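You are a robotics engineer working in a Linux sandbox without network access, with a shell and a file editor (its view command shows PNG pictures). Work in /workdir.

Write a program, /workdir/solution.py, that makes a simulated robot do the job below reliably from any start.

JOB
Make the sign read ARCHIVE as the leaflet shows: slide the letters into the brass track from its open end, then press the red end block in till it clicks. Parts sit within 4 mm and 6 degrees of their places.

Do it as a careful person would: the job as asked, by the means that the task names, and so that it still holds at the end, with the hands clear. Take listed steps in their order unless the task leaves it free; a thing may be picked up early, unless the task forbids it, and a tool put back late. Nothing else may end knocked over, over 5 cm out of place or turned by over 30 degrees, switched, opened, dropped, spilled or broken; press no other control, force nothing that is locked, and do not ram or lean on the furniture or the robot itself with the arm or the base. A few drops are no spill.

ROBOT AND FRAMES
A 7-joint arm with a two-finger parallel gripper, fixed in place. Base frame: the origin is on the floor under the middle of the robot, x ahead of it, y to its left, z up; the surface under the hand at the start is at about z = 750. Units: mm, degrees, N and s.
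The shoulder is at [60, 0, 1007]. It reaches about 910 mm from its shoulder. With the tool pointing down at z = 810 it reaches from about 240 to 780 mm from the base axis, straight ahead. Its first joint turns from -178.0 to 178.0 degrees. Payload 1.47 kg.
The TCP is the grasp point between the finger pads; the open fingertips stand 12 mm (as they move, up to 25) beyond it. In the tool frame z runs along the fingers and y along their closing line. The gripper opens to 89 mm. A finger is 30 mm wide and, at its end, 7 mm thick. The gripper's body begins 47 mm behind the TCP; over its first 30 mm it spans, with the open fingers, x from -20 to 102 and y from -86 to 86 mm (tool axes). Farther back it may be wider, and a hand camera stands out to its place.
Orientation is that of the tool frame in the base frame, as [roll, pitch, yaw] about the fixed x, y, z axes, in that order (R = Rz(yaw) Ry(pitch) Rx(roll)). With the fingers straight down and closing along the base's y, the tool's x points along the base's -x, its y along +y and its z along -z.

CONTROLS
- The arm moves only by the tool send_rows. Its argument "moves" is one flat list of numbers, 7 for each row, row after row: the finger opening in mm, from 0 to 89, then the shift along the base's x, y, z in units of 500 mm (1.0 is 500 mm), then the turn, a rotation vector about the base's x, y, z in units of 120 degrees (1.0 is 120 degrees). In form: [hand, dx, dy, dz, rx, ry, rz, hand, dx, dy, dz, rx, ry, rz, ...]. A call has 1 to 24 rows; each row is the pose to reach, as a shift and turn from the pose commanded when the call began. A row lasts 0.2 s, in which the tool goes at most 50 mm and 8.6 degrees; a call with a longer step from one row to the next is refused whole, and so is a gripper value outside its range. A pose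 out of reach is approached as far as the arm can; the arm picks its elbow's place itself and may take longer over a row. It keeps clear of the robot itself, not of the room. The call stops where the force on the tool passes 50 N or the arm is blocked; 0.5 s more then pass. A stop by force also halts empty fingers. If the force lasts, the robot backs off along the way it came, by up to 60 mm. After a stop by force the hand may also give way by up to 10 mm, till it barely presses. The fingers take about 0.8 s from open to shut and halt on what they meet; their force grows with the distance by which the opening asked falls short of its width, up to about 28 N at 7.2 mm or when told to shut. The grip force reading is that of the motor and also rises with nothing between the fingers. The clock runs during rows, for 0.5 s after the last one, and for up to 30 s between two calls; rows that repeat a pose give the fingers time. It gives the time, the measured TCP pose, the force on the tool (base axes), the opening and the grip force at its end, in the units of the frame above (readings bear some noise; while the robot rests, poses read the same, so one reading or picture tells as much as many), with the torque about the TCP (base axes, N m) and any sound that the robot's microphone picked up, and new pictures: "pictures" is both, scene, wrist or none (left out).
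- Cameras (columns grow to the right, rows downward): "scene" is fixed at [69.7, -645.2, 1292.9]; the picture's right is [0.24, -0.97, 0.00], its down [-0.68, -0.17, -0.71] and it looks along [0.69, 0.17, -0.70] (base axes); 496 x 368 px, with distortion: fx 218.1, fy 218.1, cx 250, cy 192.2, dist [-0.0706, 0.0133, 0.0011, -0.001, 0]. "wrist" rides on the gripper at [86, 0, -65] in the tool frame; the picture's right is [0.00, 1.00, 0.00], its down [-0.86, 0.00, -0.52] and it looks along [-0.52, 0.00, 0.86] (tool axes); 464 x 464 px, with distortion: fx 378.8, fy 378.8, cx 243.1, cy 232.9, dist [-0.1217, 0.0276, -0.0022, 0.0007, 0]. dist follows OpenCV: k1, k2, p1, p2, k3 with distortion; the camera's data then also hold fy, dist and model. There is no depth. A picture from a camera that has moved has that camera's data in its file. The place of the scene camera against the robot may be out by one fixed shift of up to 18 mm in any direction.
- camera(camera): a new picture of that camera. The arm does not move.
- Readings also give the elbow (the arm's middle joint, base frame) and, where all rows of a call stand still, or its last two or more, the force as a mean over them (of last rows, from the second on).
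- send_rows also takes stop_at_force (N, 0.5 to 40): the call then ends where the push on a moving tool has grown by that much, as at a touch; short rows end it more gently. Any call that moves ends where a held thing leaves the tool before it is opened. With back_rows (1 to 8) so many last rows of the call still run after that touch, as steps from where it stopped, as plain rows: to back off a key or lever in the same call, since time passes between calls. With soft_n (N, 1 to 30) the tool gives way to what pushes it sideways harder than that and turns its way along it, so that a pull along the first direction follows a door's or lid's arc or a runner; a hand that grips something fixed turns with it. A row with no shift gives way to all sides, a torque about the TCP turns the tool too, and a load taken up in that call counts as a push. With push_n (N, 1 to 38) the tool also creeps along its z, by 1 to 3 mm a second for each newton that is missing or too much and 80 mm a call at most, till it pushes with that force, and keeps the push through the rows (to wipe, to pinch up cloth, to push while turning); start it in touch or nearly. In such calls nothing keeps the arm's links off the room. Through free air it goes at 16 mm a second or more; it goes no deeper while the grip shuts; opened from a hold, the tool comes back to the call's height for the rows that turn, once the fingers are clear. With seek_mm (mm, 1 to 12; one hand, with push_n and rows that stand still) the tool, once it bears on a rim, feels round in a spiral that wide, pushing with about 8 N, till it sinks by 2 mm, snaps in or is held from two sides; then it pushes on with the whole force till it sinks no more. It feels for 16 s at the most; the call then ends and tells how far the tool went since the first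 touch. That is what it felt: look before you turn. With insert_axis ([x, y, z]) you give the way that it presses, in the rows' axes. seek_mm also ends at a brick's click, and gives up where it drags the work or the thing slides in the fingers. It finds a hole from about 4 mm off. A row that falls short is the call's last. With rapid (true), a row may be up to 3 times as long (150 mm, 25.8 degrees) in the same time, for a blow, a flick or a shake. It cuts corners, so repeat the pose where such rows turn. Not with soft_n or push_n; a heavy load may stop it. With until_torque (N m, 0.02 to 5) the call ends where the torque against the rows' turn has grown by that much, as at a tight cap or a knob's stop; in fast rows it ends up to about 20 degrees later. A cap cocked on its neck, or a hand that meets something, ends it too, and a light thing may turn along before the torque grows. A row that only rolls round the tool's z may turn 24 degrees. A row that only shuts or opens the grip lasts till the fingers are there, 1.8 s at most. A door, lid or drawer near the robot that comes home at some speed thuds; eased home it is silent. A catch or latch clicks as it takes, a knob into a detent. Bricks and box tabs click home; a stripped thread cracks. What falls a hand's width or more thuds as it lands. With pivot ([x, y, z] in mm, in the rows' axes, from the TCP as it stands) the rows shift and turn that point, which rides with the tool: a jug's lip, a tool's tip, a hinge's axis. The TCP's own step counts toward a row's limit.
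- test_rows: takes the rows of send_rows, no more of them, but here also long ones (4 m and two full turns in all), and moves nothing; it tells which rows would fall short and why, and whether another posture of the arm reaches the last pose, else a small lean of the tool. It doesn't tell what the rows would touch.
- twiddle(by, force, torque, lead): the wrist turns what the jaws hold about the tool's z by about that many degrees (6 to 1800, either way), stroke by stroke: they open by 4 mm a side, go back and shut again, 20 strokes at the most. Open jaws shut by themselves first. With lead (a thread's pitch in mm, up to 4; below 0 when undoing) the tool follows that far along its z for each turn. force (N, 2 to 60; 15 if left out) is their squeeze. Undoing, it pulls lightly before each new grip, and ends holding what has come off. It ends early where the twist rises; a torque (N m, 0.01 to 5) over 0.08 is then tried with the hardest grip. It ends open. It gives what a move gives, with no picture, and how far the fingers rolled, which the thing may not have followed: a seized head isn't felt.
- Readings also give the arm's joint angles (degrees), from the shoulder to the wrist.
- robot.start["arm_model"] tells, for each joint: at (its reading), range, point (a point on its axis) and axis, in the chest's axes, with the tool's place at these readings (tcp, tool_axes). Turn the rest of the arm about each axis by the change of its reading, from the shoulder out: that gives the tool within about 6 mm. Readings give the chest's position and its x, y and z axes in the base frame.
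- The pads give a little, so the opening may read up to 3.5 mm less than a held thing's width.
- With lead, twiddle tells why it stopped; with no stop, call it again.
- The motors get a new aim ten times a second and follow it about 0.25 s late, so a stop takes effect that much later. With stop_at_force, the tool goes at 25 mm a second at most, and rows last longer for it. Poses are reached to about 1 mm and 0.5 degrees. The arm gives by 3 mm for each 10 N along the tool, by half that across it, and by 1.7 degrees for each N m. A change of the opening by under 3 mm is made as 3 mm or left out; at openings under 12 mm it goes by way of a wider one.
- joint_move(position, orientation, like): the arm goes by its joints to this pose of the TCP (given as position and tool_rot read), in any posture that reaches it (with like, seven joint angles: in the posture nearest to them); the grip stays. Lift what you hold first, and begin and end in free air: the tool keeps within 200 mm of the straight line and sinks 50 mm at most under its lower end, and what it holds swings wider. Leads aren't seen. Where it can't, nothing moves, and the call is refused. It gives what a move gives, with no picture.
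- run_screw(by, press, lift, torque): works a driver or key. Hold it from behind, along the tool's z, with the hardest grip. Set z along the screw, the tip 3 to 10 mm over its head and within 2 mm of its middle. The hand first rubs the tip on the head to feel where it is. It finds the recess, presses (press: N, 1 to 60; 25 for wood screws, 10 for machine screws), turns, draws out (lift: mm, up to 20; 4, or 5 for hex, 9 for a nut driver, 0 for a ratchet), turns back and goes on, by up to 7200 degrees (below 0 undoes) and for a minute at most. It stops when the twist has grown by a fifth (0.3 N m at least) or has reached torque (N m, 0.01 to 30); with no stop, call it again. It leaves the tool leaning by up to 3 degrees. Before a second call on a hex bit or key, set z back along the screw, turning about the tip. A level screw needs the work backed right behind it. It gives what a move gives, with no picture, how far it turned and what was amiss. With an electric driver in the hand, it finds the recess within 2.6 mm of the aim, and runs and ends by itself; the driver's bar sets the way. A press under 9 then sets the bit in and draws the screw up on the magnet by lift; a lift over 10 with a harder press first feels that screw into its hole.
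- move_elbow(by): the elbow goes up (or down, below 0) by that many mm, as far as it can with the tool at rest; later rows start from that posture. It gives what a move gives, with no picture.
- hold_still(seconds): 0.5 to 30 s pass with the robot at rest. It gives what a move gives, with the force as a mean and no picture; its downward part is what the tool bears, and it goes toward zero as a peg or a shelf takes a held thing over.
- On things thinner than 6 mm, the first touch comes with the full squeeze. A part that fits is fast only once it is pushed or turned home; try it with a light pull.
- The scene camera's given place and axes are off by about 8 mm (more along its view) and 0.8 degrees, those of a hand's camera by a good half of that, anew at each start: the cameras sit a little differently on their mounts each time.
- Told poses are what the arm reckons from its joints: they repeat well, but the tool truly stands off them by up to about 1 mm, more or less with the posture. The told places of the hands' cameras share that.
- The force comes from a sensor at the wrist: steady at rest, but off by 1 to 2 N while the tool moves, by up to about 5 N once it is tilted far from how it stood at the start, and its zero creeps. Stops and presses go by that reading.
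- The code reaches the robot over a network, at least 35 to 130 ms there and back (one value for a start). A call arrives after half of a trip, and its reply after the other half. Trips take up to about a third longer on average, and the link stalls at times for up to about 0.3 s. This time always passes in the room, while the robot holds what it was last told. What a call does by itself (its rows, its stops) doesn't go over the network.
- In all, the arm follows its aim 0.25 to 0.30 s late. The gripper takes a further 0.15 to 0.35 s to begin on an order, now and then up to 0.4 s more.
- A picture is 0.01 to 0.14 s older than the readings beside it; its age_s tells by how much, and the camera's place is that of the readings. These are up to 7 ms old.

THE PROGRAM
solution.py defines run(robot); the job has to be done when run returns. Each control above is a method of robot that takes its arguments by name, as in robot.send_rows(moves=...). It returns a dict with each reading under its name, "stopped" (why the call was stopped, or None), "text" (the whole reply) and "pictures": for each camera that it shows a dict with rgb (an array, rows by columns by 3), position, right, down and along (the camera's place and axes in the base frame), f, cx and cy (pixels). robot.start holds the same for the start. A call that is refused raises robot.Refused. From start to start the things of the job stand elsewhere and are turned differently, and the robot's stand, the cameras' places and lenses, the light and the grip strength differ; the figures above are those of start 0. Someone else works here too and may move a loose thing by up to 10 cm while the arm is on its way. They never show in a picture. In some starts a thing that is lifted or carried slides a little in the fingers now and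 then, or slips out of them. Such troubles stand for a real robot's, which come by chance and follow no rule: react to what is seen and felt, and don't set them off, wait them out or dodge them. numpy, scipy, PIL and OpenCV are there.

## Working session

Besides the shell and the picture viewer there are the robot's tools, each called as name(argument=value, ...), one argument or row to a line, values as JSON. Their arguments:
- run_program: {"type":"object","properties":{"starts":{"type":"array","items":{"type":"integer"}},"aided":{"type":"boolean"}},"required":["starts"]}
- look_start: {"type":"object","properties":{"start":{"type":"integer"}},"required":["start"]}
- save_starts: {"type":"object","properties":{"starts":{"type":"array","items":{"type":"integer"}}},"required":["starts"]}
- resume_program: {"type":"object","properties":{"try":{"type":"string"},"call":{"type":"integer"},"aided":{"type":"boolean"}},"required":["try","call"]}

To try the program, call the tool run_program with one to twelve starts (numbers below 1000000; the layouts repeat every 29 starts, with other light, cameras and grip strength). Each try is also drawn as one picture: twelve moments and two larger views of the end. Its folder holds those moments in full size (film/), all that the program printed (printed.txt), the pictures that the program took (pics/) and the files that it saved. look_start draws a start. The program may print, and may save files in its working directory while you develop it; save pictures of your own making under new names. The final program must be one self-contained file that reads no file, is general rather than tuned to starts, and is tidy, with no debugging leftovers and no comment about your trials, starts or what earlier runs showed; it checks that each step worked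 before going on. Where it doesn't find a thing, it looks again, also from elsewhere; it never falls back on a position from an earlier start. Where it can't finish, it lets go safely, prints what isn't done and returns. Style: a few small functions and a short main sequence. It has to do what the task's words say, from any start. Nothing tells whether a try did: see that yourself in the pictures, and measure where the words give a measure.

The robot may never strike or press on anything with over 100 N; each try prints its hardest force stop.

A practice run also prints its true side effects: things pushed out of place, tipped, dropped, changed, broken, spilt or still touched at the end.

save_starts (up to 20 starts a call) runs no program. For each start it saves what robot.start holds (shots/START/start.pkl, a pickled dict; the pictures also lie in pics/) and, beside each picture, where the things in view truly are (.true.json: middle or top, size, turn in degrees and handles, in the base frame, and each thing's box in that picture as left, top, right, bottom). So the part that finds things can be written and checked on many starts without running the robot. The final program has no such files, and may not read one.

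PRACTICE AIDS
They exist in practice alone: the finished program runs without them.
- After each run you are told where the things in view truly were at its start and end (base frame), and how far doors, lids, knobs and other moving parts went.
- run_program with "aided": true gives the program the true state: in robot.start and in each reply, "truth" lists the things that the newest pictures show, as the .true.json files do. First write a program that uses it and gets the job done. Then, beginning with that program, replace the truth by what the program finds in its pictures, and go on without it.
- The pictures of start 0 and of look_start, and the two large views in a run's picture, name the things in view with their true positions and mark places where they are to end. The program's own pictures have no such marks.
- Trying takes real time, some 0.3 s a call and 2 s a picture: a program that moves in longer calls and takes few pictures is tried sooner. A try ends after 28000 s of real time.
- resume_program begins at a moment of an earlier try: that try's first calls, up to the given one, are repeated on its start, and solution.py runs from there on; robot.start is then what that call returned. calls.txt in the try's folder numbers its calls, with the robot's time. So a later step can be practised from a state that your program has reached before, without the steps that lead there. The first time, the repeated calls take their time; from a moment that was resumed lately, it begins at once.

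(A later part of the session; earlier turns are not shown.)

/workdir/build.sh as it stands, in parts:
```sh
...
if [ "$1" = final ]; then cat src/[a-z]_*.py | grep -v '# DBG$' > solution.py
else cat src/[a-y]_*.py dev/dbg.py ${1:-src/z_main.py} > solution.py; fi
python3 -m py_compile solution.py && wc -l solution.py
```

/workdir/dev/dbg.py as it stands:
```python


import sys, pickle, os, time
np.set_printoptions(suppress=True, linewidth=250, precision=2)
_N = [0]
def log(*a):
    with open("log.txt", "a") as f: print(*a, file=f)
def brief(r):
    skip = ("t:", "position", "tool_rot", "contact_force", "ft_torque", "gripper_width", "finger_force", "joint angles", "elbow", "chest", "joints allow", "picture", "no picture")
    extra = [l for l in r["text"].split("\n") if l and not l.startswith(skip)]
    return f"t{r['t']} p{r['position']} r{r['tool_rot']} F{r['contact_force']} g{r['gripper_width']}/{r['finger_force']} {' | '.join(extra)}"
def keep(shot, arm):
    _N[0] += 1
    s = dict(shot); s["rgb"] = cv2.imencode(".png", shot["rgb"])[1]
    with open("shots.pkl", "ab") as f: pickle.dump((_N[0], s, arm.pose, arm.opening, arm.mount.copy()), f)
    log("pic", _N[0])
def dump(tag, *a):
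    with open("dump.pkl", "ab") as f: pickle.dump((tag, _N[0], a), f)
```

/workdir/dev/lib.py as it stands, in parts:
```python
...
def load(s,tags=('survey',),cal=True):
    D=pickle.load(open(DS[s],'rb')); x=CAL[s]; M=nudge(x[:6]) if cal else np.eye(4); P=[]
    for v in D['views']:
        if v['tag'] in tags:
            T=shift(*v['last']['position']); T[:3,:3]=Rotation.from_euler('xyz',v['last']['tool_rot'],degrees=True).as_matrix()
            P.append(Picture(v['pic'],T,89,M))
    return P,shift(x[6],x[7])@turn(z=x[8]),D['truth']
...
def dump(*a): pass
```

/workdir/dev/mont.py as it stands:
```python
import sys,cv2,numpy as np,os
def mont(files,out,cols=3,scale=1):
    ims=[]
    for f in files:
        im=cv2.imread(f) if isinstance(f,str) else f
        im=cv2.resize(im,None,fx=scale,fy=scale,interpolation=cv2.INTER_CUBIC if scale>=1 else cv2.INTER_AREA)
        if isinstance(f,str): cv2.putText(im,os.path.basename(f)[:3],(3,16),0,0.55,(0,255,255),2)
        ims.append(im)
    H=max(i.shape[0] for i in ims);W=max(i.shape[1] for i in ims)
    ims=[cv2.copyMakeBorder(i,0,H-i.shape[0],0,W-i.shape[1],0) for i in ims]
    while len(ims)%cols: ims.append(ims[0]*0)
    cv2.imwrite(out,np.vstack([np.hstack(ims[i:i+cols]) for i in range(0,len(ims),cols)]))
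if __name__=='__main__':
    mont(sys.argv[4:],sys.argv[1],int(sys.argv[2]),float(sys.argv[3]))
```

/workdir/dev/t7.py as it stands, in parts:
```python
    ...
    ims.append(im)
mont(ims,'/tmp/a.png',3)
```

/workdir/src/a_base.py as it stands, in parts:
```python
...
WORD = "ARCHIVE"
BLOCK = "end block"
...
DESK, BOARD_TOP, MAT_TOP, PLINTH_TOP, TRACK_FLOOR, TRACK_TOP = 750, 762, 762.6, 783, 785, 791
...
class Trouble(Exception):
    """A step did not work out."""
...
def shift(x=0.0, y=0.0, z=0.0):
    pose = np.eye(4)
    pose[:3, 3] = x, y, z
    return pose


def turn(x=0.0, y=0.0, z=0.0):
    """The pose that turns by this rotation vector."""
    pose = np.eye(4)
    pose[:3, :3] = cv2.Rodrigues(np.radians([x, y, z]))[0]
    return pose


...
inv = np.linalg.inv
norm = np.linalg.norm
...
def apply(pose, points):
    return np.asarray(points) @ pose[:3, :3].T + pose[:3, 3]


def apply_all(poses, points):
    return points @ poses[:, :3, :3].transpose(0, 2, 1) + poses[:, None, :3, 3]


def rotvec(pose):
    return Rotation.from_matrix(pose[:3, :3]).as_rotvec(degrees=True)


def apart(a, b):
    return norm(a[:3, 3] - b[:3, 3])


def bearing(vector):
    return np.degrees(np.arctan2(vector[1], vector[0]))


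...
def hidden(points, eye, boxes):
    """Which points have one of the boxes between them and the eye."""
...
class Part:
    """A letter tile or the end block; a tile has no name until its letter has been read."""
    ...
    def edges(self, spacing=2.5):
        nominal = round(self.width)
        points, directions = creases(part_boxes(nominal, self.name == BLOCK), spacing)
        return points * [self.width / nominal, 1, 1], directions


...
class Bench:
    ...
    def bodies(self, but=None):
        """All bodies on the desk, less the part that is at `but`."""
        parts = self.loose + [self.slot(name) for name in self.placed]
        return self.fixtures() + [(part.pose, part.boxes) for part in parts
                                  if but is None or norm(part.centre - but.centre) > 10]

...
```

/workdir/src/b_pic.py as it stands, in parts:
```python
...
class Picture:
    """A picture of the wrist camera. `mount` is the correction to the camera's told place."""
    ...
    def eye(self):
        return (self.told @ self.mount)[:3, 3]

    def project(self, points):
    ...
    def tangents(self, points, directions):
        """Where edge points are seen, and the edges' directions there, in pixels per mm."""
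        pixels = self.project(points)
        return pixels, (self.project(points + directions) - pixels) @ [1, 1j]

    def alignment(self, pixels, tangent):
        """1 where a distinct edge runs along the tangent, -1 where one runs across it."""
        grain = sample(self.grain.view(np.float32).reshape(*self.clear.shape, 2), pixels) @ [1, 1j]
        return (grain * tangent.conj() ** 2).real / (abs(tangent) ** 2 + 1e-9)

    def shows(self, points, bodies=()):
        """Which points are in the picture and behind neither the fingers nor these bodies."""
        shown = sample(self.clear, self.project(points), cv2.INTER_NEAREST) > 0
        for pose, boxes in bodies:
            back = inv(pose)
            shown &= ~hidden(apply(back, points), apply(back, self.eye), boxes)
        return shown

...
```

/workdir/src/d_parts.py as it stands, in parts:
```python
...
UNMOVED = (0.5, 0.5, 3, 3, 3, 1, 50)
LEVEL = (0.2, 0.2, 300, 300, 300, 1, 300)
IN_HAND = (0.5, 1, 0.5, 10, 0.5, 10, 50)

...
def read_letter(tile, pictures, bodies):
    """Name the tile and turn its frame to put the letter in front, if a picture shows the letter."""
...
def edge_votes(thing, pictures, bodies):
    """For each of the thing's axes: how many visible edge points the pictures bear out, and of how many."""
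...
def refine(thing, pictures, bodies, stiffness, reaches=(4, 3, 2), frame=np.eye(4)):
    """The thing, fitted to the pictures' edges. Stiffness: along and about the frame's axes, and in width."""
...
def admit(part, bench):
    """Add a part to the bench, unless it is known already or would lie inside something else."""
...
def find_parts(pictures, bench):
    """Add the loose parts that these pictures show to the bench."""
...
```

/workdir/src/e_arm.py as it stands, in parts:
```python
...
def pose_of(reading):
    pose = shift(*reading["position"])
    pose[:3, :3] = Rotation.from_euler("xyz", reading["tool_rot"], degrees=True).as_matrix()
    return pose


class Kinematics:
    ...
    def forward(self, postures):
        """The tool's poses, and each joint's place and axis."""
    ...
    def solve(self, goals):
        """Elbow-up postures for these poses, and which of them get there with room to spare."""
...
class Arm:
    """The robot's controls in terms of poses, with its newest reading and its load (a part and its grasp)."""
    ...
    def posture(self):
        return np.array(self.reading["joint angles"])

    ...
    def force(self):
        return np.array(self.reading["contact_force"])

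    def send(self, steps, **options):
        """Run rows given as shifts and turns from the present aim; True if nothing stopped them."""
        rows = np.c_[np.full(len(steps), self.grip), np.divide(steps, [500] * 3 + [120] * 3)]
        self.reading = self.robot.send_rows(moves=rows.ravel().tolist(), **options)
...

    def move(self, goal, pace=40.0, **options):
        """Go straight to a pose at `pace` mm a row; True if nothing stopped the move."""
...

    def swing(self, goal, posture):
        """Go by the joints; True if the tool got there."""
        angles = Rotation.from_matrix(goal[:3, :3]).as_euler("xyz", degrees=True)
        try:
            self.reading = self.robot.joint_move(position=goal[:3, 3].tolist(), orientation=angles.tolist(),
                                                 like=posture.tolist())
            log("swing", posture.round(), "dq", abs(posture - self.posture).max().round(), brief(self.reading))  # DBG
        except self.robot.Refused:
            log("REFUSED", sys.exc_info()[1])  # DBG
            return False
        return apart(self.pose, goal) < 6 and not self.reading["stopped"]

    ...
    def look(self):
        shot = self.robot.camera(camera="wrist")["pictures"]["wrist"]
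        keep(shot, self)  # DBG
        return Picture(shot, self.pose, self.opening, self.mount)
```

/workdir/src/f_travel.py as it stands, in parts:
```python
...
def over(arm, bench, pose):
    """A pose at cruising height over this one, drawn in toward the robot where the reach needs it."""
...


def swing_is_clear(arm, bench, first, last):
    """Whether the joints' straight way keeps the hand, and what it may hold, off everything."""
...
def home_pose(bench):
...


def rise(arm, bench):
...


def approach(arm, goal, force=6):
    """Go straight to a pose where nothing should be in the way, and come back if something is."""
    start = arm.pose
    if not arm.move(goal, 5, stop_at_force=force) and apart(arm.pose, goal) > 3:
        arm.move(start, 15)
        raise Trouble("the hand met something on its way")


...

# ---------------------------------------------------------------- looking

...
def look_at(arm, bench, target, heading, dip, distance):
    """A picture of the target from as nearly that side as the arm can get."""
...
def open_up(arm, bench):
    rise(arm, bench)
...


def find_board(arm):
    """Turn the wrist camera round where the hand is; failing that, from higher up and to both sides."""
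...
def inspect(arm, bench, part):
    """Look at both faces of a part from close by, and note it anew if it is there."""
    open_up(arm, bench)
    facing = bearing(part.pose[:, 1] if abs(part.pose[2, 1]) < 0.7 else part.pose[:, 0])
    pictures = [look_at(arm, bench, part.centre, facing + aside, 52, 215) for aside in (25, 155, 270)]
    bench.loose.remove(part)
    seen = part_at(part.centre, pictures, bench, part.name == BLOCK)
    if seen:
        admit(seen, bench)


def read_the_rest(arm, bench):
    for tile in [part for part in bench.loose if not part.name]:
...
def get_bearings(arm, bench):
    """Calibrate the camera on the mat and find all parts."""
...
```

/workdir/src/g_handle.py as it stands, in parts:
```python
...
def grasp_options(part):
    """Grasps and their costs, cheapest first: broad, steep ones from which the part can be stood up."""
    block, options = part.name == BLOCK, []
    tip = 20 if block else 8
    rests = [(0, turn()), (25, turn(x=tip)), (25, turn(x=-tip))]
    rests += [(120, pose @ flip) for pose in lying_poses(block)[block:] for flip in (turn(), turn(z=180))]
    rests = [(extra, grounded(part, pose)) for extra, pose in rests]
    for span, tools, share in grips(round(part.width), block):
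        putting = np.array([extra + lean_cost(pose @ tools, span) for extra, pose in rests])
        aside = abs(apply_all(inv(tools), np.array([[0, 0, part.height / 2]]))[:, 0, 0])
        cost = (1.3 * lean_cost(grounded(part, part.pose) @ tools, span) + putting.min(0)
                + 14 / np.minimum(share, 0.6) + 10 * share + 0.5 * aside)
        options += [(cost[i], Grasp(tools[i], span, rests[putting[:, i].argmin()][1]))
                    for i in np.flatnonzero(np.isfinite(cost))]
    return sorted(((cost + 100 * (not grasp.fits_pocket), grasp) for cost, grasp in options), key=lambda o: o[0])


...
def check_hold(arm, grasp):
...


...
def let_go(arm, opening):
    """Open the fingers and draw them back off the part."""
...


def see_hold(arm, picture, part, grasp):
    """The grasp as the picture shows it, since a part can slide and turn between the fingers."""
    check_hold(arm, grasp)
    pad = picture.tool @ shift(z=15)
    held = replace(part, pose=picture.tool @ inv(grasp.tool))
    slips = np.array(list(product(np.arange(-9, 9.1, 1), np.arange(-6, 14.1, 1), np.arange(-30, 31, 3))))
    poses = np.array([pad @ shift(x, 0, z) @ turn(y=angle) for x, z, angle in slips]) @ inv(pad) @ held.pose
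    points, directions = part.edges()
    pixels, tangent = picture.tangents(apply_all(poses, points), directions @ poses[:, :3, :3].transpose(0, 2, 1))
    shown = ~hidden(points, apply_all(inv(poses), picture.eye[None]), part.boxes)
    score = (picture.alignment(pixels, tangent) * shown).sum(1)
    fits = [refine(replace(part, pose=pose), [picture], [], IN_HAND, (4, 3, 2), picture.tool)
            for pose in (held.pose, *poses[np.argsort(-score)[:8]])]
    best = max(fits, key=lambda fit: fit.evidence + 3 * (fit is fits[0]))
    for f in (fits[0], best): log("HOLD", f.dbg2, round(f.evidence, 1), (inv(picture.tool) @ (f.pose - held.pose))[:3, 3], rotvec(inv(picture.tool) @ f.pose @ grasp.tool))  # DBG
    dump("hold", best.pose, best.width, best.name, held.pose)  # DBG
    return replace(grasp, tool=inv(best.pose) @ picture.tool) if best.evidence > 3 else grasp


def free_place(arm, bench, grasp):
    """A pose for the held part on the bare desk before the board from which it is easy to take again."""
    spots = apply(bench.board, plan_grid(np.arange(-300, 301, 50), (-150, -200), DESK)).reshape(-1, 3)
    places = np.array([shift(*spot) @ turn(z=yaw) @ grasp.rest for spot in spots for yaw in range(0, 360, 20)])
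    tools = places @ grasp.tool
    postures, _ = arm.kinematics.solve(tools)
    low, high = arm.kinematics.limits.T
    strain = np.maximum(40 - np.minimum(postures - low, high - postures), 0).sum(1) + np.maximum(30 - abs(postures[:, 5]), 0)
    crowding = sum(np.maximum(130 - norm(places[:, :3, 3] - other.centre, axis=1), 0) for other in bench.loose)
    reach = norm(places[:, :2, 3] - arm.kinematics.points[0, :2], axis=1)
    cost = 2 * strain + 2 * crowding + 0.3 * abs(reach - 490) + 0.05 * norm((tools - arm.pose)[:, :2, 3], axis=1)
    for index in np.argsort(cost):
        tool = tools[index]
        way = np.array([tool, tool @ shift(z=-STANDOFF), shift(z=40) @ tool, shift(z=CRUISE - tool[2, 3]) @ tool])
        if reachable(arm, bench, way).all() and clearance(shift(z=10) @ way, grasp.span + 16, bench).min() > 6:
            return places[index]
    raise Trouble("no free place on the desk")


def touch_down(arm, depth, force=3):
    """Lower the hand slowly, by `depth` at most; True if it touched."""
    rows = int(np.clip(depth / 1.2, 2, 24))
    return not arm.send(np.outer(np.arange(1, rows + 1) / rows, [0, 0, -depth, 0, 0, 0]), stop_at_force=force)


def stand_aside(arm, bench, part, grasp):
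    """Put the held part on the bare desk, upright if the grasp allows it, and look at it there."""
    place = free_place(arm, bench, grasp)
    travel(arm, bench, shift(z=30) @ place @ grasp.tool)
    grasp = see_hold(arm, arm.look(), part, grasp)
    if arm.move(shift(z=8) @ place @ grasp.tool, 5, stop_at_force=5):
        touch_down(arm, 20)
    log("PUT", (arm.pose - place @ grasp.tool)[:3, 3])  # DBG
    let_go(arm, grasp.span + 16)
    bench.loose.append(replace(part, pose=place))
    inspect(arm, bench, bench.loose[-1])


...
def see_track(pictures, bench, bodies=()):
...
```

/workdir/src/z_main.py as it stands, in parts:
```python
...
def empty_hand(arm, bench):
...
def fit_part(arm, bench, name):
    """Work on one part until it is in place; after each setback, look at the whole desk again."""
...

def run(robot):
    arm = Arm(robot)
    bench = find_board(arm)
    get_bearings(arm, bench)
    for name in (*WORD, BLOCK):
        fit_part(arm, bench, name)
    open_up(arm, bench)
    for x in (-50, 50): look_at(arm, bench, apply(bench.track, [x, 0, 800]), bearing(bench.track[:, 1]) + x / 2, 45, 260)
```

```bash
cd /workdir/runs && tail -22 010_start1/log.txt | cut -c1-330 | grep -v "^send.*stop_at" | tail -15; echo; grep -E "^(GRASP (None|R|end)|PUT|TROUBLE|STEP [Re])" 010_start0/log.txt | cut -c1-170; grep -A12 "^PUT" 010_start0/log.txt | grep ^cand; grep -hE "^(SEAT|SLID)" 010_start*/log.txt | cut -d'[' -f1,2 | tr '\n' ' '
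```

```text
cand [ 251. -152.  758.] end block 32 up [-0.01  0.98 -0.19] fit [0.79 0.6  0.73] 133 3 pale 0.34 
STEP end block 36.968980704
GRASP end block 202 span 32 open 54 tool in part [-1.    0.    0.   -0.   -1.   -0.    0.   23.71 15.  ] lean [11. 70. 20.]
send [ 0.   0.  21.4 -0.  -0.  -0. ] 2 {} t546.2 p[189.7, -482.7, 895.3] r[179.9, 7.1, -10.0] F[-0.4, 0.4, -0.4] g88.3/0.0 
swing [-85.   5.  -0. 124.  15.  49.  96.] dq 10.0 t550.0 p[131.7, -473.5, 895.2] r[179.4, 11.1, 169.5] F[0.1, 0.1, -0.3] g88.3/0.1 
send [0. 0. 0. 0. 0. 0.] 3 {} t551.8 p[132.1, -473.6, 895.3] r[179.4, 11.1, 169.5] F[0.2, 0.1, 0.0] g54.4/0.1 mean force: [0.25, 0.09, -0.15]
pic 55
PRE [0.73 0.62 0.63] 44 [ 0.16 -0.08 -0.15] [-0.07  0.09  0.54]
send [0. 0. 0. 0. 0. 0.] 3 {} t560.7 p[141.5, -474.6, 780.3] r[179.4, 11.1, 170.0] F[0.0, -0.2, -0.1] g32.0/27.3 mean force: [0.05, -0.16, -0.11]
send [-1.5  0.2 19.8  0.  -0.  -0. ] 5 {} t562.3 p[140.4, -474.8, 800.1] r[179.4, 11.1, 170.0] F[0.2, -0.2, -0.6] g32.0/28.2 
send [-8.1  1.5 41.7  0.1 -0.  -0.6] 5 {} t563.9 p[131.6, -473.5, 842.1] r[179.0, 10.9, 169.4] F[0.0, 0.2, -0.8] g32.0/27.7 
send [ 0.   0.  52.9  0.   0.  -0. ] 4 {} t565.3 p[131.9, -473.4, 894.8] r[179.2, 11.0, 169.3] F[0.0, -0.1, -0.7] g32.0/27.5 
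REFUSED it found no way there; nothing moved
TROUBLE end block the arm was stopped on its way
REFUSED it found no way there; nothing moved

STEP R 17.870092956
GRASP R 251 span 40 open 62 tool in part [ 0.    0.    1.   -1.    0.   -0.   20.97  3.   20.  ] lean [ 0.  0. 90.]
PUT [-0.37 -0.34 -1.35]
STEP R 20.590070136
GRASP R 170 span 12 open 34 tool in part [ 0.    1.    0.   -0.87  0.   -0.5  19.92  0.   31.5 ] lean [30. 60.  0.]
PUT [-0.61 -0.1  -5.4 ]
STEP R 22.538086034
TROUBLE R the part is not in sight
STEP R 32.145876844
TROUBLE R the part is not in sight
STEP R 45.625111824
GRASP R 29 span 12 open 34 tool in part [ 0.  1.  0.  0.  0. -1. -0.  0. 43.] lean [1. 0. 0.]
STEP end block 62.989743335
GRASP end block 203 span 32 open 54 tool in part [-1.    0.    0.   -0.   -1.   -0.    0.   24.71 15.  ] lean [12. 70. 20.]
PUT [-0.93  0.06  7.48]
STEP end block 65.337306798
TROUBLE end block the part is not in sight
STEP end block 74.002410427
GRASP end block 203 span 32 open 54 tool in part [-1.    0.    0.   -0.   -1.   -0.    0.   24.71 15.  ] lean [13. 70. 20.]
TROUBLE end block the arm was stopped on its way
SEAT A [-0.49  0.65 -1.35]  SLID A True 0.9 SEAT R [-0.08 -0.38 -0.97]  SLID R True 1.0 SEAT C [ 0.54  0.05 -4.57]  SLID C True -0.2 SEAT H [-0.1   0.21 -1.23]  SLID H True 0.4 SEAT I [ 0.34  0.5  -1.9 ]  SLID I True 0.5 SEAT V [ 0.67  0.27 -0.96]  SLID V True 0.9 SEAT E [-0.3   0.46 -1.08]  SLID E True 0.4 SEAT A [-0.54  0.1  -0.83]  SLID A True 0.6 SEAT R [ 0.06  0.45 -1.11]  SLID R True 1.5 SEAT C [ 0.2   0.65 -1.1 ]  SLID C True 0.9 SEAT H [-0.16  0.44 -1.05]  SLID H True 0.9 SEAT I [ 0.31  0.25 -1.85]  SLID I True 1.1 SEAT V [-0.59  0.39 -0.63]  SLID V True 1.1 SEAT E [-0.01  0.09 -1.25]  SLID E True 0.7 
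```

```bash
cd /workdir/runs && awk '/^GRASP end block/{n++} n==1' 010_start0/log.txt | sed -n '12,38p' | cut -c1-190; echo; awk '/^PUT/{n++} n==2' 010_start0/log.txt | head -16 | grep -v ^send | cut -c1-150; grep ^PUT 010_start1/log.txt
cat > /workdir/dev/sh.py <<'E'
# usage: sh.py rundir scale cols n...   -> /tmp/a.png with dumps overlaid
exec(open('/workdir/dev/lib.py').read())
def stream(f):
    with open(f,'rb') as h:
        while True:
            try: yield pickle.load(h)
            except EOFError: return
def shots(d,ns):
    out={}
    for n,s,tool,op,m in stream(f'/workdir/runs/{d}/shots.pkl'):
        last=m
        if n in ns: s['rgb']=cv2.imdecode(s['rgb'],1); out[n]=(s,tool,op)
    return {n:Picture(*v,last) for n,v in out.items()}
def dumps(d): return list(stream(f'/workdir/runs/{d}/dump.pkl'))
if sys.argv[0].endswith('sh.py'):
    d=sys.argv[1]; ns=[int(a) for a in sys.argv[4:]]; P=shots(d,ns); ims=[]
    for n in ns:
        im=P[n].rgb[:,:,::-1].copy()
        for tag,k,a in dumps(d):
            if k==n and tag in('pre','hold','slot'):
                p=Part(a[0],a[1],a[2]); X=apply(p.pose,p.edges()[0])
                for q in P[n].project(X[P[n].shows(X,[(p.pose,p.boxes)])]): cv2.circle(im,(int(round(q[0])),int(round(q[1]))),1,(255,0,0),-1)
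        cv2.putText(im,str(n),(3,20),0,0.7,(0,255,255),2); ims.append(im)
    mont(ims,'/tmp/a.png',int(sys.argv[3]),float(sys.argv[2]))
E
```

```text
send [ 0.   0.  41.1 -0.   0.   0. ] 3 {} t843.3 p[337.2, -538.6, 894.6] r[180.0, 12.3, 23.0] F[-0.6, 0.5, -0.6] g32.0/22.1 
swing [-48. -10.   0. 131.   0.  59.  -3.] dq 1.0 t845.6 p[334.0, -305.5, 950.3] r[-179.9, -0.1, -44.8] F[-0.7, 0.2, -0.5] g32.0/22.6 
swing [-61.  39.  -1.  91. -48. 103. 142.] dq 3.0 t849.8 p[101.5, -479.8, 894.8] r[-179.9, -70.0, 169.9] F[-0.7, 0.7, -0.9] g32.0/22.8 
send [ -0.1   0.2 -88.6   0.   -0.    0. ] 19 {'stop_at_force': 6} t854.1 p[101.6, -479.4, 806.4] r[-179.9, -70.0, 169.9] F[-0.7, 0.5, -0.9] g32.0/22.3 
pic 124
HOLD [0.84 0.29 0.33] 34.3 [-1.8  -0.45  0.77] [ 0.01  0.16 -0.01]
HOLD [0.84 0.29 0.33] 34.3 [-1.8  -0.45  0.77] [ 0.01  0.16 -0.01]
send [ -0.1   0.2 -20.2   0.   -0.2  -0. ] 6 {'stop_at_force': 5} t856.9 p[100.7, -479.0, 786.1] r[-179.9, -70.0, 170.0] F[-0.5, 0.5, -1.2] g32.0/22.8 
send [  0.   0. -20.   0.   0.   0.] 16 {'stop_at_force': 3} t857.9 p[100.6, -479.1, 785.7] r[-179.9, -69.8, 170.0] F[-0.6, 0.2, -1.0] g32.0/22.5 stopped in row 3: the force on the tool chan
PUT [-0.93  0.06  7.48]
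send [0. 0. 0. 0. 0. 0.] 3 {} t859.5 p[100.6, -479.1, 785.8] r[-179.9, -69.9, 170.0] F[-0.4, 0.5, -1.0] g48.1/0.1 mean force: [-0.63, 0.48, -0.8]
send [46.3 -8.1 17.2  0.   0.   0. ] 6 {} t861.3 p[148.2, -486.8, 802.9] r[-179.9, -69.9, 170.0] F[-0.7, 0.5, -0.8] g48.1/0.0 
send [ 0.   0.  92.1  0.   0.   0. ] 5 {} t862.9 p[147.4, -487.6, 895.0] r[-179.9, -69.8, 170.0] F[-0.5, 0.8, -1.0] g48.1/0.0 
send [0. 0. 0. 0. 0. 0.] 3 {} t864.9 p[147.4, -487.5, 894.9] r[-180.0, -69.9, 170.0] F[-0.4, 0.5, -0.7] g88.7/0.0 mean force: [-0.34, 0.55, -0.91]
swing [-48. -10.   0. 131.   0.  59.  -3.] dq 0.0 t868.5 p[333.7, -306.3, 949.9] r[-179.9, -0.1, -44.8] F[-0.3, 0.3, -0.7] g88.7/0.1 
swing [-95.   9.  -0. 117.   8.  56.  66.] dq 1.0 t870.7 p[41.4, -486.3, 895.4] r[179.7, 6.9, -165.2] F[0.1, 0.1, -0.3] g88.7/0.1 
send [  0.2   0.3 -16.   -0.3  -0.2   0.2] 5 {'stop_at_force': 6} t872.2 p[41.6, -485.6, 878.4] r[-179.7, 7.3, -165.0] F[-0.3, 0.4, -0.3] g88.7/0.0 
pic 125
send [ 0.   0.  16.6 -0.  -0.  -0. ] 2 {} t873.4 p[41.8, -485.7, 895.8] r[-179.6, 7.2, -165.0] F[-0.6, 0.7, -0.7] g88.7/0.0 
swing [-81.  14.  -1. 111.  -6.  60. -44.] dq 0.0 t876.3 p[112.1, -498.8, 895.0] r[-180.0, 7.0, -34.8] F[-0.6, 0.0, -0.3] g88.7/0.1 
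send [ -0.    0.4 -15.6  -0.    0.   -0.2] 5 {'stop_at_force': 6} t877.9 p[112.3, -498.3, 879.2] r[-180.0, 7.1, -34.9] F[-0.5, 0.4, -0.6] g88.7/0.0 
pic 126
send [ 0.   0.  15.8  0.  -0.   0. ] 2 {} t879.0 p[112.6, -498.1, 895.1] r[-179.9, 7.1, -34.9] F[0.2, 0.3, -0.6] g88.7/0.1 
swing [ -86.   -5.    0.  137.   -3.   41. -164.] dq 3.0 t882.1 p[86.2, -437.2, 895.6] r[179.9, 7.1, 80.0] F[-1.0, 0.3, -0.7] g88.7/0.1 
send [  0.4   0.3 -16.2   0.1   0.1  -0. ] 5 {'stop_at_force': 6} t883.7 p[87.2, -436.3, 879.0] r[179.9, 7.1, 79.9] F[-0.3, 0.2, -0.5] g88.7/0.1 
pic 127
cand [ 297. -139.  761.] end block 32 up [ 0.01 -0.02 -1.  ] fit [0.33 0.13 0.15] -14 3 pale 0.68 

PUT [-0.61 -0.1  -5.4 ]
swing [-89.  10.   1. 115.  -3.  61. -22.] dq 1.0 t272.4 p[61.3, -476.4, 895.1] r[179.9, 7.2, -65.3] F[-0.9, 0.6, -0.3] g88.7/0.0 
pic 42
swing [ -89.  -11.    0.  143.   -5.   42. -150.] dq 6.0 t278.1 p[61.6, -403.8, 894.6] r[-180.0, 7.0, 65.0] F[-0.6, 0.6, -0.3] g88.7/0.0 
pic 43
swing [-100.    1.   -0.  128.    9.   52.   75.] dq 11.0 t285.6 p[5.2, -440.8, 894.8] r[179.9, 7.0, -179.8] F[-0.8, 0.4, 0.0] g88.7/0.1 
pic 44
PUT [-0.07 -0.07 -0.98]
```

```bash
cd /workdir/dev && grep -n -A3 "^GRASP end" ../runs/010_start1/log.txt | head -2 | cut -c1-200; awk '/^GRASP end block/{n++} n==1' ../runs/010_start1/log.txt | grep -E "^(pic|HOLD|PUT)" | tr '\n' ' '; python3 sh.py 010_start0 0.6 4 40 41 42 43 123 124 125 126
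```

```text
353:GRASP end block 250 span 32 open 54 tool in part [-1.    0.    0.   -0.   -0.98  0.17  0.   23.35  7.88] lean [  2.   1. 101.]
354-send [0. 0. 0. 0. 0. 0.] 3 {} t487.7 p[368.8, -469.9, 895.4] r[179.5, -0.1, 44.5] F[-0.3, 0.2, -0.8] g88.8/0.1 mean force: [-0.09, 0.15, -0.65]
pic 50 pic 51 HOLD [0.76 0.52 0.51] 34.6 [-1.97 -0.67  0.78] [ 0.01 -3.12 -0.01] HOLD [0.76 0.52 0.51] 34.6 [-1.97 -0.67  0.78] [ 0.01 -3.12 -0.01] PUT [-0.07 -0.07 -0.98] pic 52 pic 53 pic 54 
```

View /tmp/a.png

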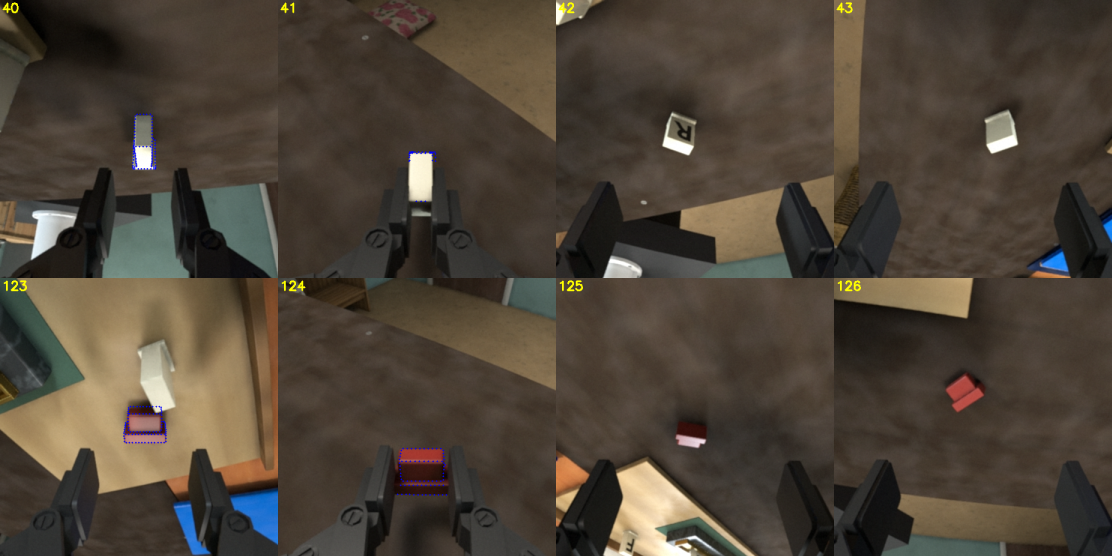

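```bash
cd /workdir/dev && grep -A1 "^pic 44" ../runs/010_start0/log.txt | cut -c1-170; cat > t9.py <<'E'
exec(open('sh.py').read())
class R: pass
r=R(); r.start=pickle.load(open('../shots/0/start.pkl','rb')); arm=Arm(r); K=arm.kinematics
print(K.limits.T)
T=pose_of(dict(position=[100.6,-479.1,785.7],tool_rot=[-179.9,-69.8,170]))
q,ok=K.solve(T); t,p,a=K.forward(q); print(q,ok)
for j in range(3,7): print(j+1,p[0,j],a[0,j],'in tool',apply(inv(T),p[0,j]))
E
python3 t9.py; grep -n "857\.\|856\." ../runs/010_start0/calls.txt | cut -c1-100; ls ../runs/010_start0/film
```

```text
pic 44
cand [ 293. -193.  770.] None 31.1 up [ 0. -0.  1.] fit [0.49 0.02 0.18] 2 3 pale 0.78 [(0.08, 'N'), (0.08, 'V')]
[[-175. -116. -175.   -3. -175.  -95. -175.]
 [ 175.  118.  175.  181.  175.  178.  175.]]
[[-61.14  51.65  -1.25  88.9  -47.43  95.21 149.33]] [ True]
4 [ 185.59 -230.32 1147.41] [ 0.88  0.47 -0.02] in tool [ 325.48  259.47 -163.36]
5 [ 313.   -476.76  932.26] [ 0.29 -0.57 -0.77] in tool [  65.45   38.75 -246.6 ]
6 [ 313.   -476.76  932.26] [ 0.32  0.82 -0.48] in tool [  65.45   38.75 -246.6 ]
7 [ 238.89 -503.24  837.41] [-0.92  0.16 -0.35] in tool [   0.05   -0.02 -149.6 ]
475:475 856.9 s send_rows
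476:476 857.9 s send_rows
00_0s.png
01_34s.png
02_72s.png
03_112s.png
04_160s.png
05_230s.png
06_287s.png
07_409s.png
08_574s.png
09_749s.png
10_831s.png
11_951s.png
```

```bash
cd /workdir/runs && sed -n '/^pic 40/,/^pic 42/p' 010_start0/log.txt | cut -c1-175 | sed -n '2,4p;8,20p'; grep "^cand.* R 26" 010_start0/log.txt | cut -c1-100; grep "^cand \[ *[23].*-[12]...\?\. " 010_start0/log.txt | cut -c1-130
```

```text
PRE [0.78 0.71 0.81] 51 [ 0.46 -0.7   0.14] [0.2  0.1  0.32]
send [-12.4  20.7 -43.1   0.3   0.1   0.2] 11 {'stop_at_force': 5} t241.2 p[87.0, -485.2, 782.8] r[179.8, 30.2, -59.7] F[-0.5, 0.5, -0.1] g33.7/0.0 
send [0. 0. 0. 0. 0. 0.] 3 {} t242.8 p[87.2, -485.4, 783.8] r[179.8, 30.2, -59.7] F[-0.8, 0.7, 0.3] g12.1/21.2 mean force: [-0.65, 0.37, 0.2]
swing [-64.  19.  -1. 118. -52.  84. 142.] dq 2.0 t251.7 p[65.5, -440.9, 895.5] r[-179.9, -60.0, -180.0] F[-1.0, 0.7, -0.5] g12.1/20.8 
send [ -0.6   0.5 -84.6   0.1  -0.   -0.1] 18 {'stop_at_force': 6} t255.8 p[64.7, -440.1, 810.8] r[-180.0, -59.9, -179.9] F[-0.8, 0.8, -0.2] g12.1/20.9 
pic 41
HOLD [0.57 0.79 0.  ] 11.0 [-0.89 -0.38  1.16] [-0.    0.21 -0.  ]
HOLD [0.49 0.68 0.58] 22.7 [ 7.23 -0.33 19.05] [-0.01 26.95 -0.01]
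send [  0.4  -0.   -3.9   0.  -26.8  -0.1] 5 {'stop_at_force': 5} t258.5 p[64.3, -440.0, 806.8] r[179.8, -33.1, 180.0] F[-0.7, 0.9, 0.0] g12.1/21.4 
send [  0.   0. -20.   0.   0.   0.] 16 {'stop_at_force': 3} t261.7 p[64.5, -440.2, 793.5] r[179.7, -33.2, -179.9] F[-0.4, 0.7, -0.2] g12.1/21.7 stopped in row 13: the force o
PUT [-0.61 -0.1  -5.4 ]
send [0. 0. 0. 0. 0. 0.] 3 {} t263.3 p[64.4, -440.2, 793.5] r[179.8, -33.2, -180.0] F[-0.9, 1.1, -0.2] g28.1/0.1 mean force: [-0.68, 0.84, -0.39]
send [27.4 -0.2 41.8 -0.  -0.   0. ] 7 {} t265.3 p[92.5, -440.6, 835.3] r[179.8, -33.2, -179.9] F[-1.2, 0.6, -0.1] g28.1/0.0 
send [ 0.   0.  59.7 -0.  -0.  -0. ] 4 {} t266.7 p[92.1, -440.2, 894.6] r[179.8, -33.2, -180.0] F[-0.8, 0.7, 0.0] g28.1/0.0 
send [0. 0. 0. 0. 0. 0.] 3 {} t268.6 p[92.0, -440.2, 894.7] r[179.8, -33.2, -179.9] F[-0.8, 0.7, 0.1] g88.7/0.1 mean force: [-0.84, 0.71, -0.08]
swing [-89.  10.   1. 115.  -3.  61. -22.] dq 1.0 t272.4 p[61.3, -476.4, 895.1] r[179.9, 7.2, -65.3] F[-0.9, 0.6, -0.3] g88.7/0.0 
cand [323.  25. 763.] R 26 up [ 1. -0.  0.] fit [0.65 0.82 0.88] 150 3 pale 0.88 [(0.41, 'E'), (0.69
cand [ 299. -149.  763.] R 26 up [1.   0.01 0.  ] fit [0.73 0.82 0.87] 176 3 pale 0.95 [(0.41, 'E'),
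cand [ 284. -185.  770.] R 26 up [-0.01  0.01  1.  ] fit [0.71 0.52 0.6 ] 204 5 pale 0.89 [(0.43, 'E
cand [ 299. -149.  763.] R 26 up [1.   0.01 0.  ] fit [0.73 0.82 0.87] 176 3 pale 0.95 [(0.41, 'E'), (0.81, 'R')]
cand [ 293. -193.  770.] None 31.1 up [ 0. -0.  1.] fit [0.49 0.02 0.18] 2 3 pale 0.78 [(0.08, 'N'), (0.08, 'V')]
cand [ 284. -185.  770.] R 26 up [-0.01  0.01  1.  ] fit [0.71 0.52 0.6 ] 204 5 pale 0.89 [(0.43, 'E'), (0.8, 'R')]
cand [ 297. -139.  761.] end block 32 up [ 0.01 -0.02 -1.  ] fit [0.33 0.13 0.15] -14 3 pale 0.68 
cand [ 281. -124.  759.] end block 32 up [ 0.01  0.97 -0.23] fit [0.53 0.17 0.59] 53 3 pale 0.55 
```

```bash
cd /workdir && python3 - <<'E'
s=open('src/f_travel.py').read()
a=s.index('def approach'); b=s.index('# ---------------------------------------------------------------- looking')
s=s[:a]+'''def feel(arm, goal, pace, force):
    """Go straight toward a pose; True if the hand met something. A stop counts only if its force lasts at rest."""
    way, idle = (goal - arm.pose)[:3, 3], arm.force
    for _ in range(8):
        if arm.move(goal, pace, stop_at_force=force):
            return False
        lean = np.r_[1.2 * way / (norm(way) + 1e-6), 0, 0, 0]
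        arm.send([lean] * 3)
        if norm(arm.force - idle) > 2:
            arm.send([-lean] * 2)
            break
    return True


def approach(arm, goal, force=6):
    """Go straight to a pose where nothing should be in the way, and come back if something is."""
    start = arm.pose
    if feel(arm, goal, 5, force) and apart(arm.pose, goal) > 3:
        arm.move(start, 15)
        raise Trouble("the hand met something on its way")


def travel(arm, bench, goal):
    """Go up to cruising height, across by the joints, and down to the goal."""
    rise(arm, bench)
    stops = np.array([home_pose(bench), shift(z=70) @ home_pose(bench), over(arm, bench, goal)])
    postures, solved = arm.kinematics.solve(stops)
    for route in ([2], [0, 2], [1, 2]):
        legs = zip([arm.posture, *postures[route]], postures[route])
        if (solved[route].all() and all(swing_is_clear(arm, bench, *leg) for leg in legs)
                and all(arm.swing(stops[stop], postures[stop]) for stop in route)):
            return approach(arm, goal) if apart(arm.pose, goal) > 4 else None
    raise Trouble("the arm has no clear way")


'''+s[b:]
s=s.replace('''    if seen:
        admit(seen, bench)
''','''    if seen:
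        admit(seen, bench)
    else:
        find_parts(pictures, bench)
''')
open('src/f_travel.py','w').write(s)

s=open('src/e_arm.py').read()
s=s.replace('''        return np.array(self.reading["contact_force"])''','''        return np.array(self.reading.get("mean force") or self.reading["contact_force"])''')
s=s.replace('''log("REFUSED", sys.exc_info()[1])''','''log("REFUSED", sys.exc_info()[1], self.posture.round(), posture.round(), goal[:3, 3])''')
s=s.replace('''        return apart(self.pose, goal) < 6 and not self.reading["stopped"]''','''        if self.reading["stopped"]:
            raise Trouble("the arm was stopped on its way")
        return apart(self.pose, goal) < 6''')
s=s.replace('''        shot = self.robot.camera(camera="wrist")["pictures"]["wrist"]
        keep(shot, self)  # DBG
        return Picture(shot, self.pose''','''        reply = self.robot.camera(camera="wrist")
        keep(reply, self)  # DBG
        return Picture(reply["pictures"]["wrist"], self.pose''')
open('src/e_arm.py','w').write(s)
s=open('dev/dbg.py').read()
s=s.replace('''def keep(shot, arm):
''','''def keep(reply, arm):
    shot = reply["pictures"]["wrist"]
''').replace('''    log("pic", _N[0])
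''','''    log("pic", _N[0])
    if reply.get("truth"): dump("truth", reply["truth"])
''')
open('dev/dbg.py','w').write(s)

s=open('src/g_handle.py').read()
s=s.replace("tip = 20 if block","tip = 24 if block")
a=s.index('def see_hold'); b=s.index('def free_place')
s=s[:a]+'''def slipped_poses(picture, held):
    """The held part's likeliest poses if it has slid or turned between the fingers."""
    pad = picture.tool @ shift(z=15)
    slips = np.array(list(product(range(-9, 10), range(-6, 15), range(-24, 25, 3))))
    poses = np.array([pad @ shift(x, 0, z) @ turn(y=angle) for x, z, angle in slips]) @ inv(pad) @ held.pose
    points, directions = held.edges()
    across = abs(directions @ (inv(held.pose) @ pad)[:3, 1])
    pixels, tangent = picture.tangents(apply_all(poses, points), directions @ poses[:, :3, :3].transpose(0, 2, 1))
    shown = ~hidden(points, apply_all(inv(poses), picture.eye[None]), held.boxes)
    score = ((picture.alignment(pixels, tangent) - 0.3) * shown) @ (0.2 + across) / across.sum()
    return poses[np.argsort(abs(slips) @ [0.012, 0.008, 0.005] - score)[:6]]


def see_hold(arm, picture, part, grasp):
    """The grasp as the picture shows it. A part's place along the fingers is taken over only if it clearly slipped."""
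    check_hold(arm, grasp)
    held = replace(part, pose=picture.tool @ inv(grasp.tool))

    def slip(fit):
        return norm(fit.centre - held.centre) + 0.3 * norm(rotvec(fit.pose @ inv(held.pose)))

    def merit(fit):
        votes, counts = edge_votes(fit, [picture], [])
        return (votes / (counts + 3)) @ (0.2 + abs(grasp.tool[:3, 1])) - 0.02 * slip(fit)

    fits = [refine(replace(part, pose=pose), [picture], [], IN_HAND, (4, 3, 2), picture.tool)
            for pose in (held.pose, *slipped_poses(picture, held))]
    best = max(fits, key=merit)
    for f in {fits[0], best}: log("HOLD", f is best, f.dbg2, round(merit(f), 2), (f.centre - held.centre) @ picture.tool[:3, :3], rotvec(inv(picture.tool) @ f.pose @ grasp.tool)[1].round(1))  # DBG
    dump("hold", best.pose, best.width, best.name, held.pose)  # DBG
    if slip(best) < 3:
        return replace(grasp, tool=grasp.tool @ shift(y=(held.centre - best.centre) @ picture.tool[:3, 1]))
    return replace(grasp, tool=inv(best.pose) @ picture.tool)


'''+s[b:]
a=s.index('def touch_down'); b=s.index('def stand_aside')
s=s[:a]+'''def touch_down(arm, depth):
    """Lower the hand slowly, by `depth` at most; True if it touched."""
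    return feel(arm, shift(z=-depth) @ arm.pose, 1.2, 3)


'''+s[b:]
s=s.replace('''    if arm.move(shift(z=8) @ place @ grasp.tool, 5, stop_at_force=5):
''','''    if not feel(arm, shift(z=8) @ place @ grasp.tool, 4, 4):
''')
open('src/g_handle.py','w').write(s)
s=open('src/d_parts.py').read()
s=s.replace("IN_HAND = (0.5, 1, 0.5, 10, 0.5, 10, 50)","IN_HAND = (1.5, 1, 1.5, 10, 1, 10, 50)")
open('src/d_parts.py','w').write(s)

s=open('src/z_main.py').read()
a=s.index('def run(')
s=s[:a]+'''def check_sign(arm, bench):
    """Look at the sign from the front; the parts that are not seen in their places."""
    open_up(arm, bench)
    pictures = [look_at(arm, bench, apply(bench.track, [x, 0, 800]), bearing(bench.track[:, 1]) + 0.4 * x, 45, 250)
                for x in (-60, 10, 80)]
    see_track(pictures, bench)
    amiss = []
    for name in bench.placed:
        slot = bench.slot(name)
        seen = refine(slot, pictures, bench.bodies(slot), UNMOVED)
        if name != BLOCK:
            seen.name = None
            read_letter(seen, pictures, [])
        log("CHECK", name, seen.name, seen.dbg2, apply(inv(slot.pose), seen.pose[:3, 3]), getattr(seen, "dbg", ""))  # DBG
        if seen.name != name or apart(seen.pose, slot.pose) > 4 or name == BLOCK and seen.fit < 0.25:
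            amiss.append(name)
    return amiss


def clear_off(arm, bench):
    """Leave the hand empty and above the desk."""
    try:
        empty_hand(arm, bench)
        travel(arm, bench, home_pose(bench))
    except (Trouble, arm.robot.Refused):
        if arm.load:
            touch_down(arm, arm.pose[2, 3] - DESK)
            let_go(arm, arm.opening + 16)
        rise(arm, bench)


def run(robot):
    arm, bench, undone = Arm(robot), None, [*WORD, BLOCK]
    try:
        bench = find_board(arm)
        get_bearings(arm, bench)
        while undone:
            fit_part(arm, bench, undone[0])
            undone.pop(0)
        undone = check_sign(arm, bench)
    except (Trouble, robot.Refused) as trouble:
        print(f"Stopped: {trouble}")
    if bench:
        clear_off(arm, bench)
    print("Not in place: " + ", ".join(undone) if undone else f"The sign reads {WORD} and the end block is home.")
'''
open('src/z_main.py','w').write(s)
E
./build.sh
```

```text
1409 solution.py
```

run_program(
  starts=[3,14],
  aided=true,
)

```text
start 3: the program ran to its end; ended at 757 s after 428 calls; force stops 0; side effects: none; picture: runs/011_start3/film.png
truly, at the start (base frame, mm): letter a tile middle [522.0, -430.0, 782.0], turned -154.0 degrees; letter r tile middle [272.0, -482.0, 782.0], turned -61.0 degrees; letter c tile middle [419.0, -209.0, 770.0], turned 12.0 degrees; letter h tile middle [177.0, -563.0, 770.0], turned -177.0 degrees; letter i tile middle [424.0, -431.0, 782.0], turned 35.0 degrees; letter v tile middle [463.0, -173.0, 770.0], turned -32.0 degrees; letter e tile middle [550.0, -286.0, 782.0], turned -73.0 degrees; end block middle [327.0, -575.0, 770.0], turned 31.0 degrees; sign base middle [398.0, -370.0,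 785.0], turned -135.0 degrees; letter n tile middle [545.0, -361.0, 782.0], turned -135.0 degrees; sign parts board middle [435.0, -407.0, 764.0], turned -135.0 degrees
truly, at the end (base frame, mm): letter a tile middle [463.0, -305.0, 805.0], turned -135.0 degrees; letter r tile middle [444.0, -324.0, 805.0], turned -135.0 degrees; letter c tile middle [425.0, -343.0, 805.0], turned -135.0 degrees; letter h tile middle [406.0, -363.0, 805.0], turned -135.0 degrees; letter i tile middle [390.0, -378.0, 805.0], turned -135.0 degrees; letter v tile middle [375.0, -394.0, 805.0], turned -135.0 degrees; letter e tile middle [356.0, -413.0, 805.0], turned -135.0 degrees; end block middle [335.0, -435.0, 798.0], turned 45.0 degrees; sign base middle [399.0, -370.0, 785.0], turned -135.0 degrees; sign parts board middle [435.0, -407.0, 764.0], turned -135.0 degrees; letter n tile middle [545.0, -361.0, 782.0], turned -135.0 degrees; letter f tile middle [371.0, -534.0, 782.0], turned -135.0 degrees; sign leaflet middle [586.0, -579.0, 883.0], turned -138.0 degrees
truly, parts that move: white-clipped folder cover turns from 0 (shut) to 182 (open) degrees: -0 at the start, -0 to -0 on the way, -0 at the end; manila folder cover turns from 0 (shut) to 182 (open) degrees: -0 at the start, -0 to -0 on the way, -0 at the end; navy folder cover turns from 0 (shut) to 182 (open) degrees: -0 at the start, -0 to -0 on the way, -0 at the end
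Not in place: H

start 14: the program ran to its end; ended at 1246 s after 738 calls; force stops 0; side effects: none; picture: runs/011_start14/film.png
truly, at the start (base frame, mm): letter a tile middle [414.0, -554.0, 782.0], turned 45.0 degrees; letter r tile middle [107.0, -634.0, 770.0], turned -67.0 degrees; letter c tile middle [201.0, -462.0, 770.0], turned -135.0 degrees; letter h tile middle [185.0, -528.0, 782.0], turned 21.0 degrees; letter i tile middle [367.0, -481.0, 782.0], turned 69.0 degrees; letter v tile middle [330.0, -313.0, 770.0], turned -115.0 degrees; letter e tile middle [555.0, -261.0, 770.0], turned 152.0 degrees; end block middle [182.0, -728.0, 762.0], turned 90.0 degrees
truly, at the end (base frame, mm): letter a tile middle [390.0, -378.0, 805.0], turned -135.0 degrees; letter r tile middle [371.0, -397.0, 805.0], turned -135.0 degrees; letter c tile middle [352.0, -416.0, 805.0], turned -135.0 degrees; letter h tile middle [332.0, -436.0, 805.0], turned -135.0 degrees; letter i tile middle [316.0, -452.0, 805.0], turned -135.0 degrees; letter v tile middle [295.0, -472.0, 805.0], turned -135.0 degrees; letter e tile middle [276.0, -491.0, 805.0], turned -135.0 degrees; end block middle [80.0, -476.0, 762.0], turned -180.0 degrees; sign base middle [326.0, -442.0, 785.0], turned -135.0 degrees; sign parts board middle [364.0, -477.0, 764.0], turned -135.0 degrees; letter n tile middle [474.0, -431.0, 782.0], turned -135.0 degrees; letter f tile middle [301.0, -604.0, 782.0], turned -135.0 degrees; stationery drawer middle [257.0, -257.0, 637.0], slid to 0.0 (shut 0.0, open 270.0); sign leaflet middle [520.0, -633.0, 883.0], turned -135.0 degrees
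truly, parts that move: stationery drawer slides from 0 (shut) to 270 (open) mm: 0 at the start, 0 to 0 on the way, 0 at the end; white-clipped folder cover turns from 0 (shut) to 182 (open) degrees: -0 at the start, -0 to -0 on the way, -0 at the end; manila folder cover turns from 0 (shut) to 182 (open) degrees: -0 at the start, -0 to -0 on the way, -0 at the end; navy folder cover turns from 0 (shut) to 182 (open) degrees: -0 at the start, -0 to -0 on the way, -0 at the end; cleaning drawer slides from 0 (shut) to 270 (open) mm: 0 at the start, 0 to 0 on the way, 0 at the end
end block: the part does not go into the pocket; looking again
end block: the part is not in sight; looking again
end block: the hand met something on its way; looking again
end block: the hand met something on its way; looking again
Stopped: end block could not be put in place
Not in place: end block
```

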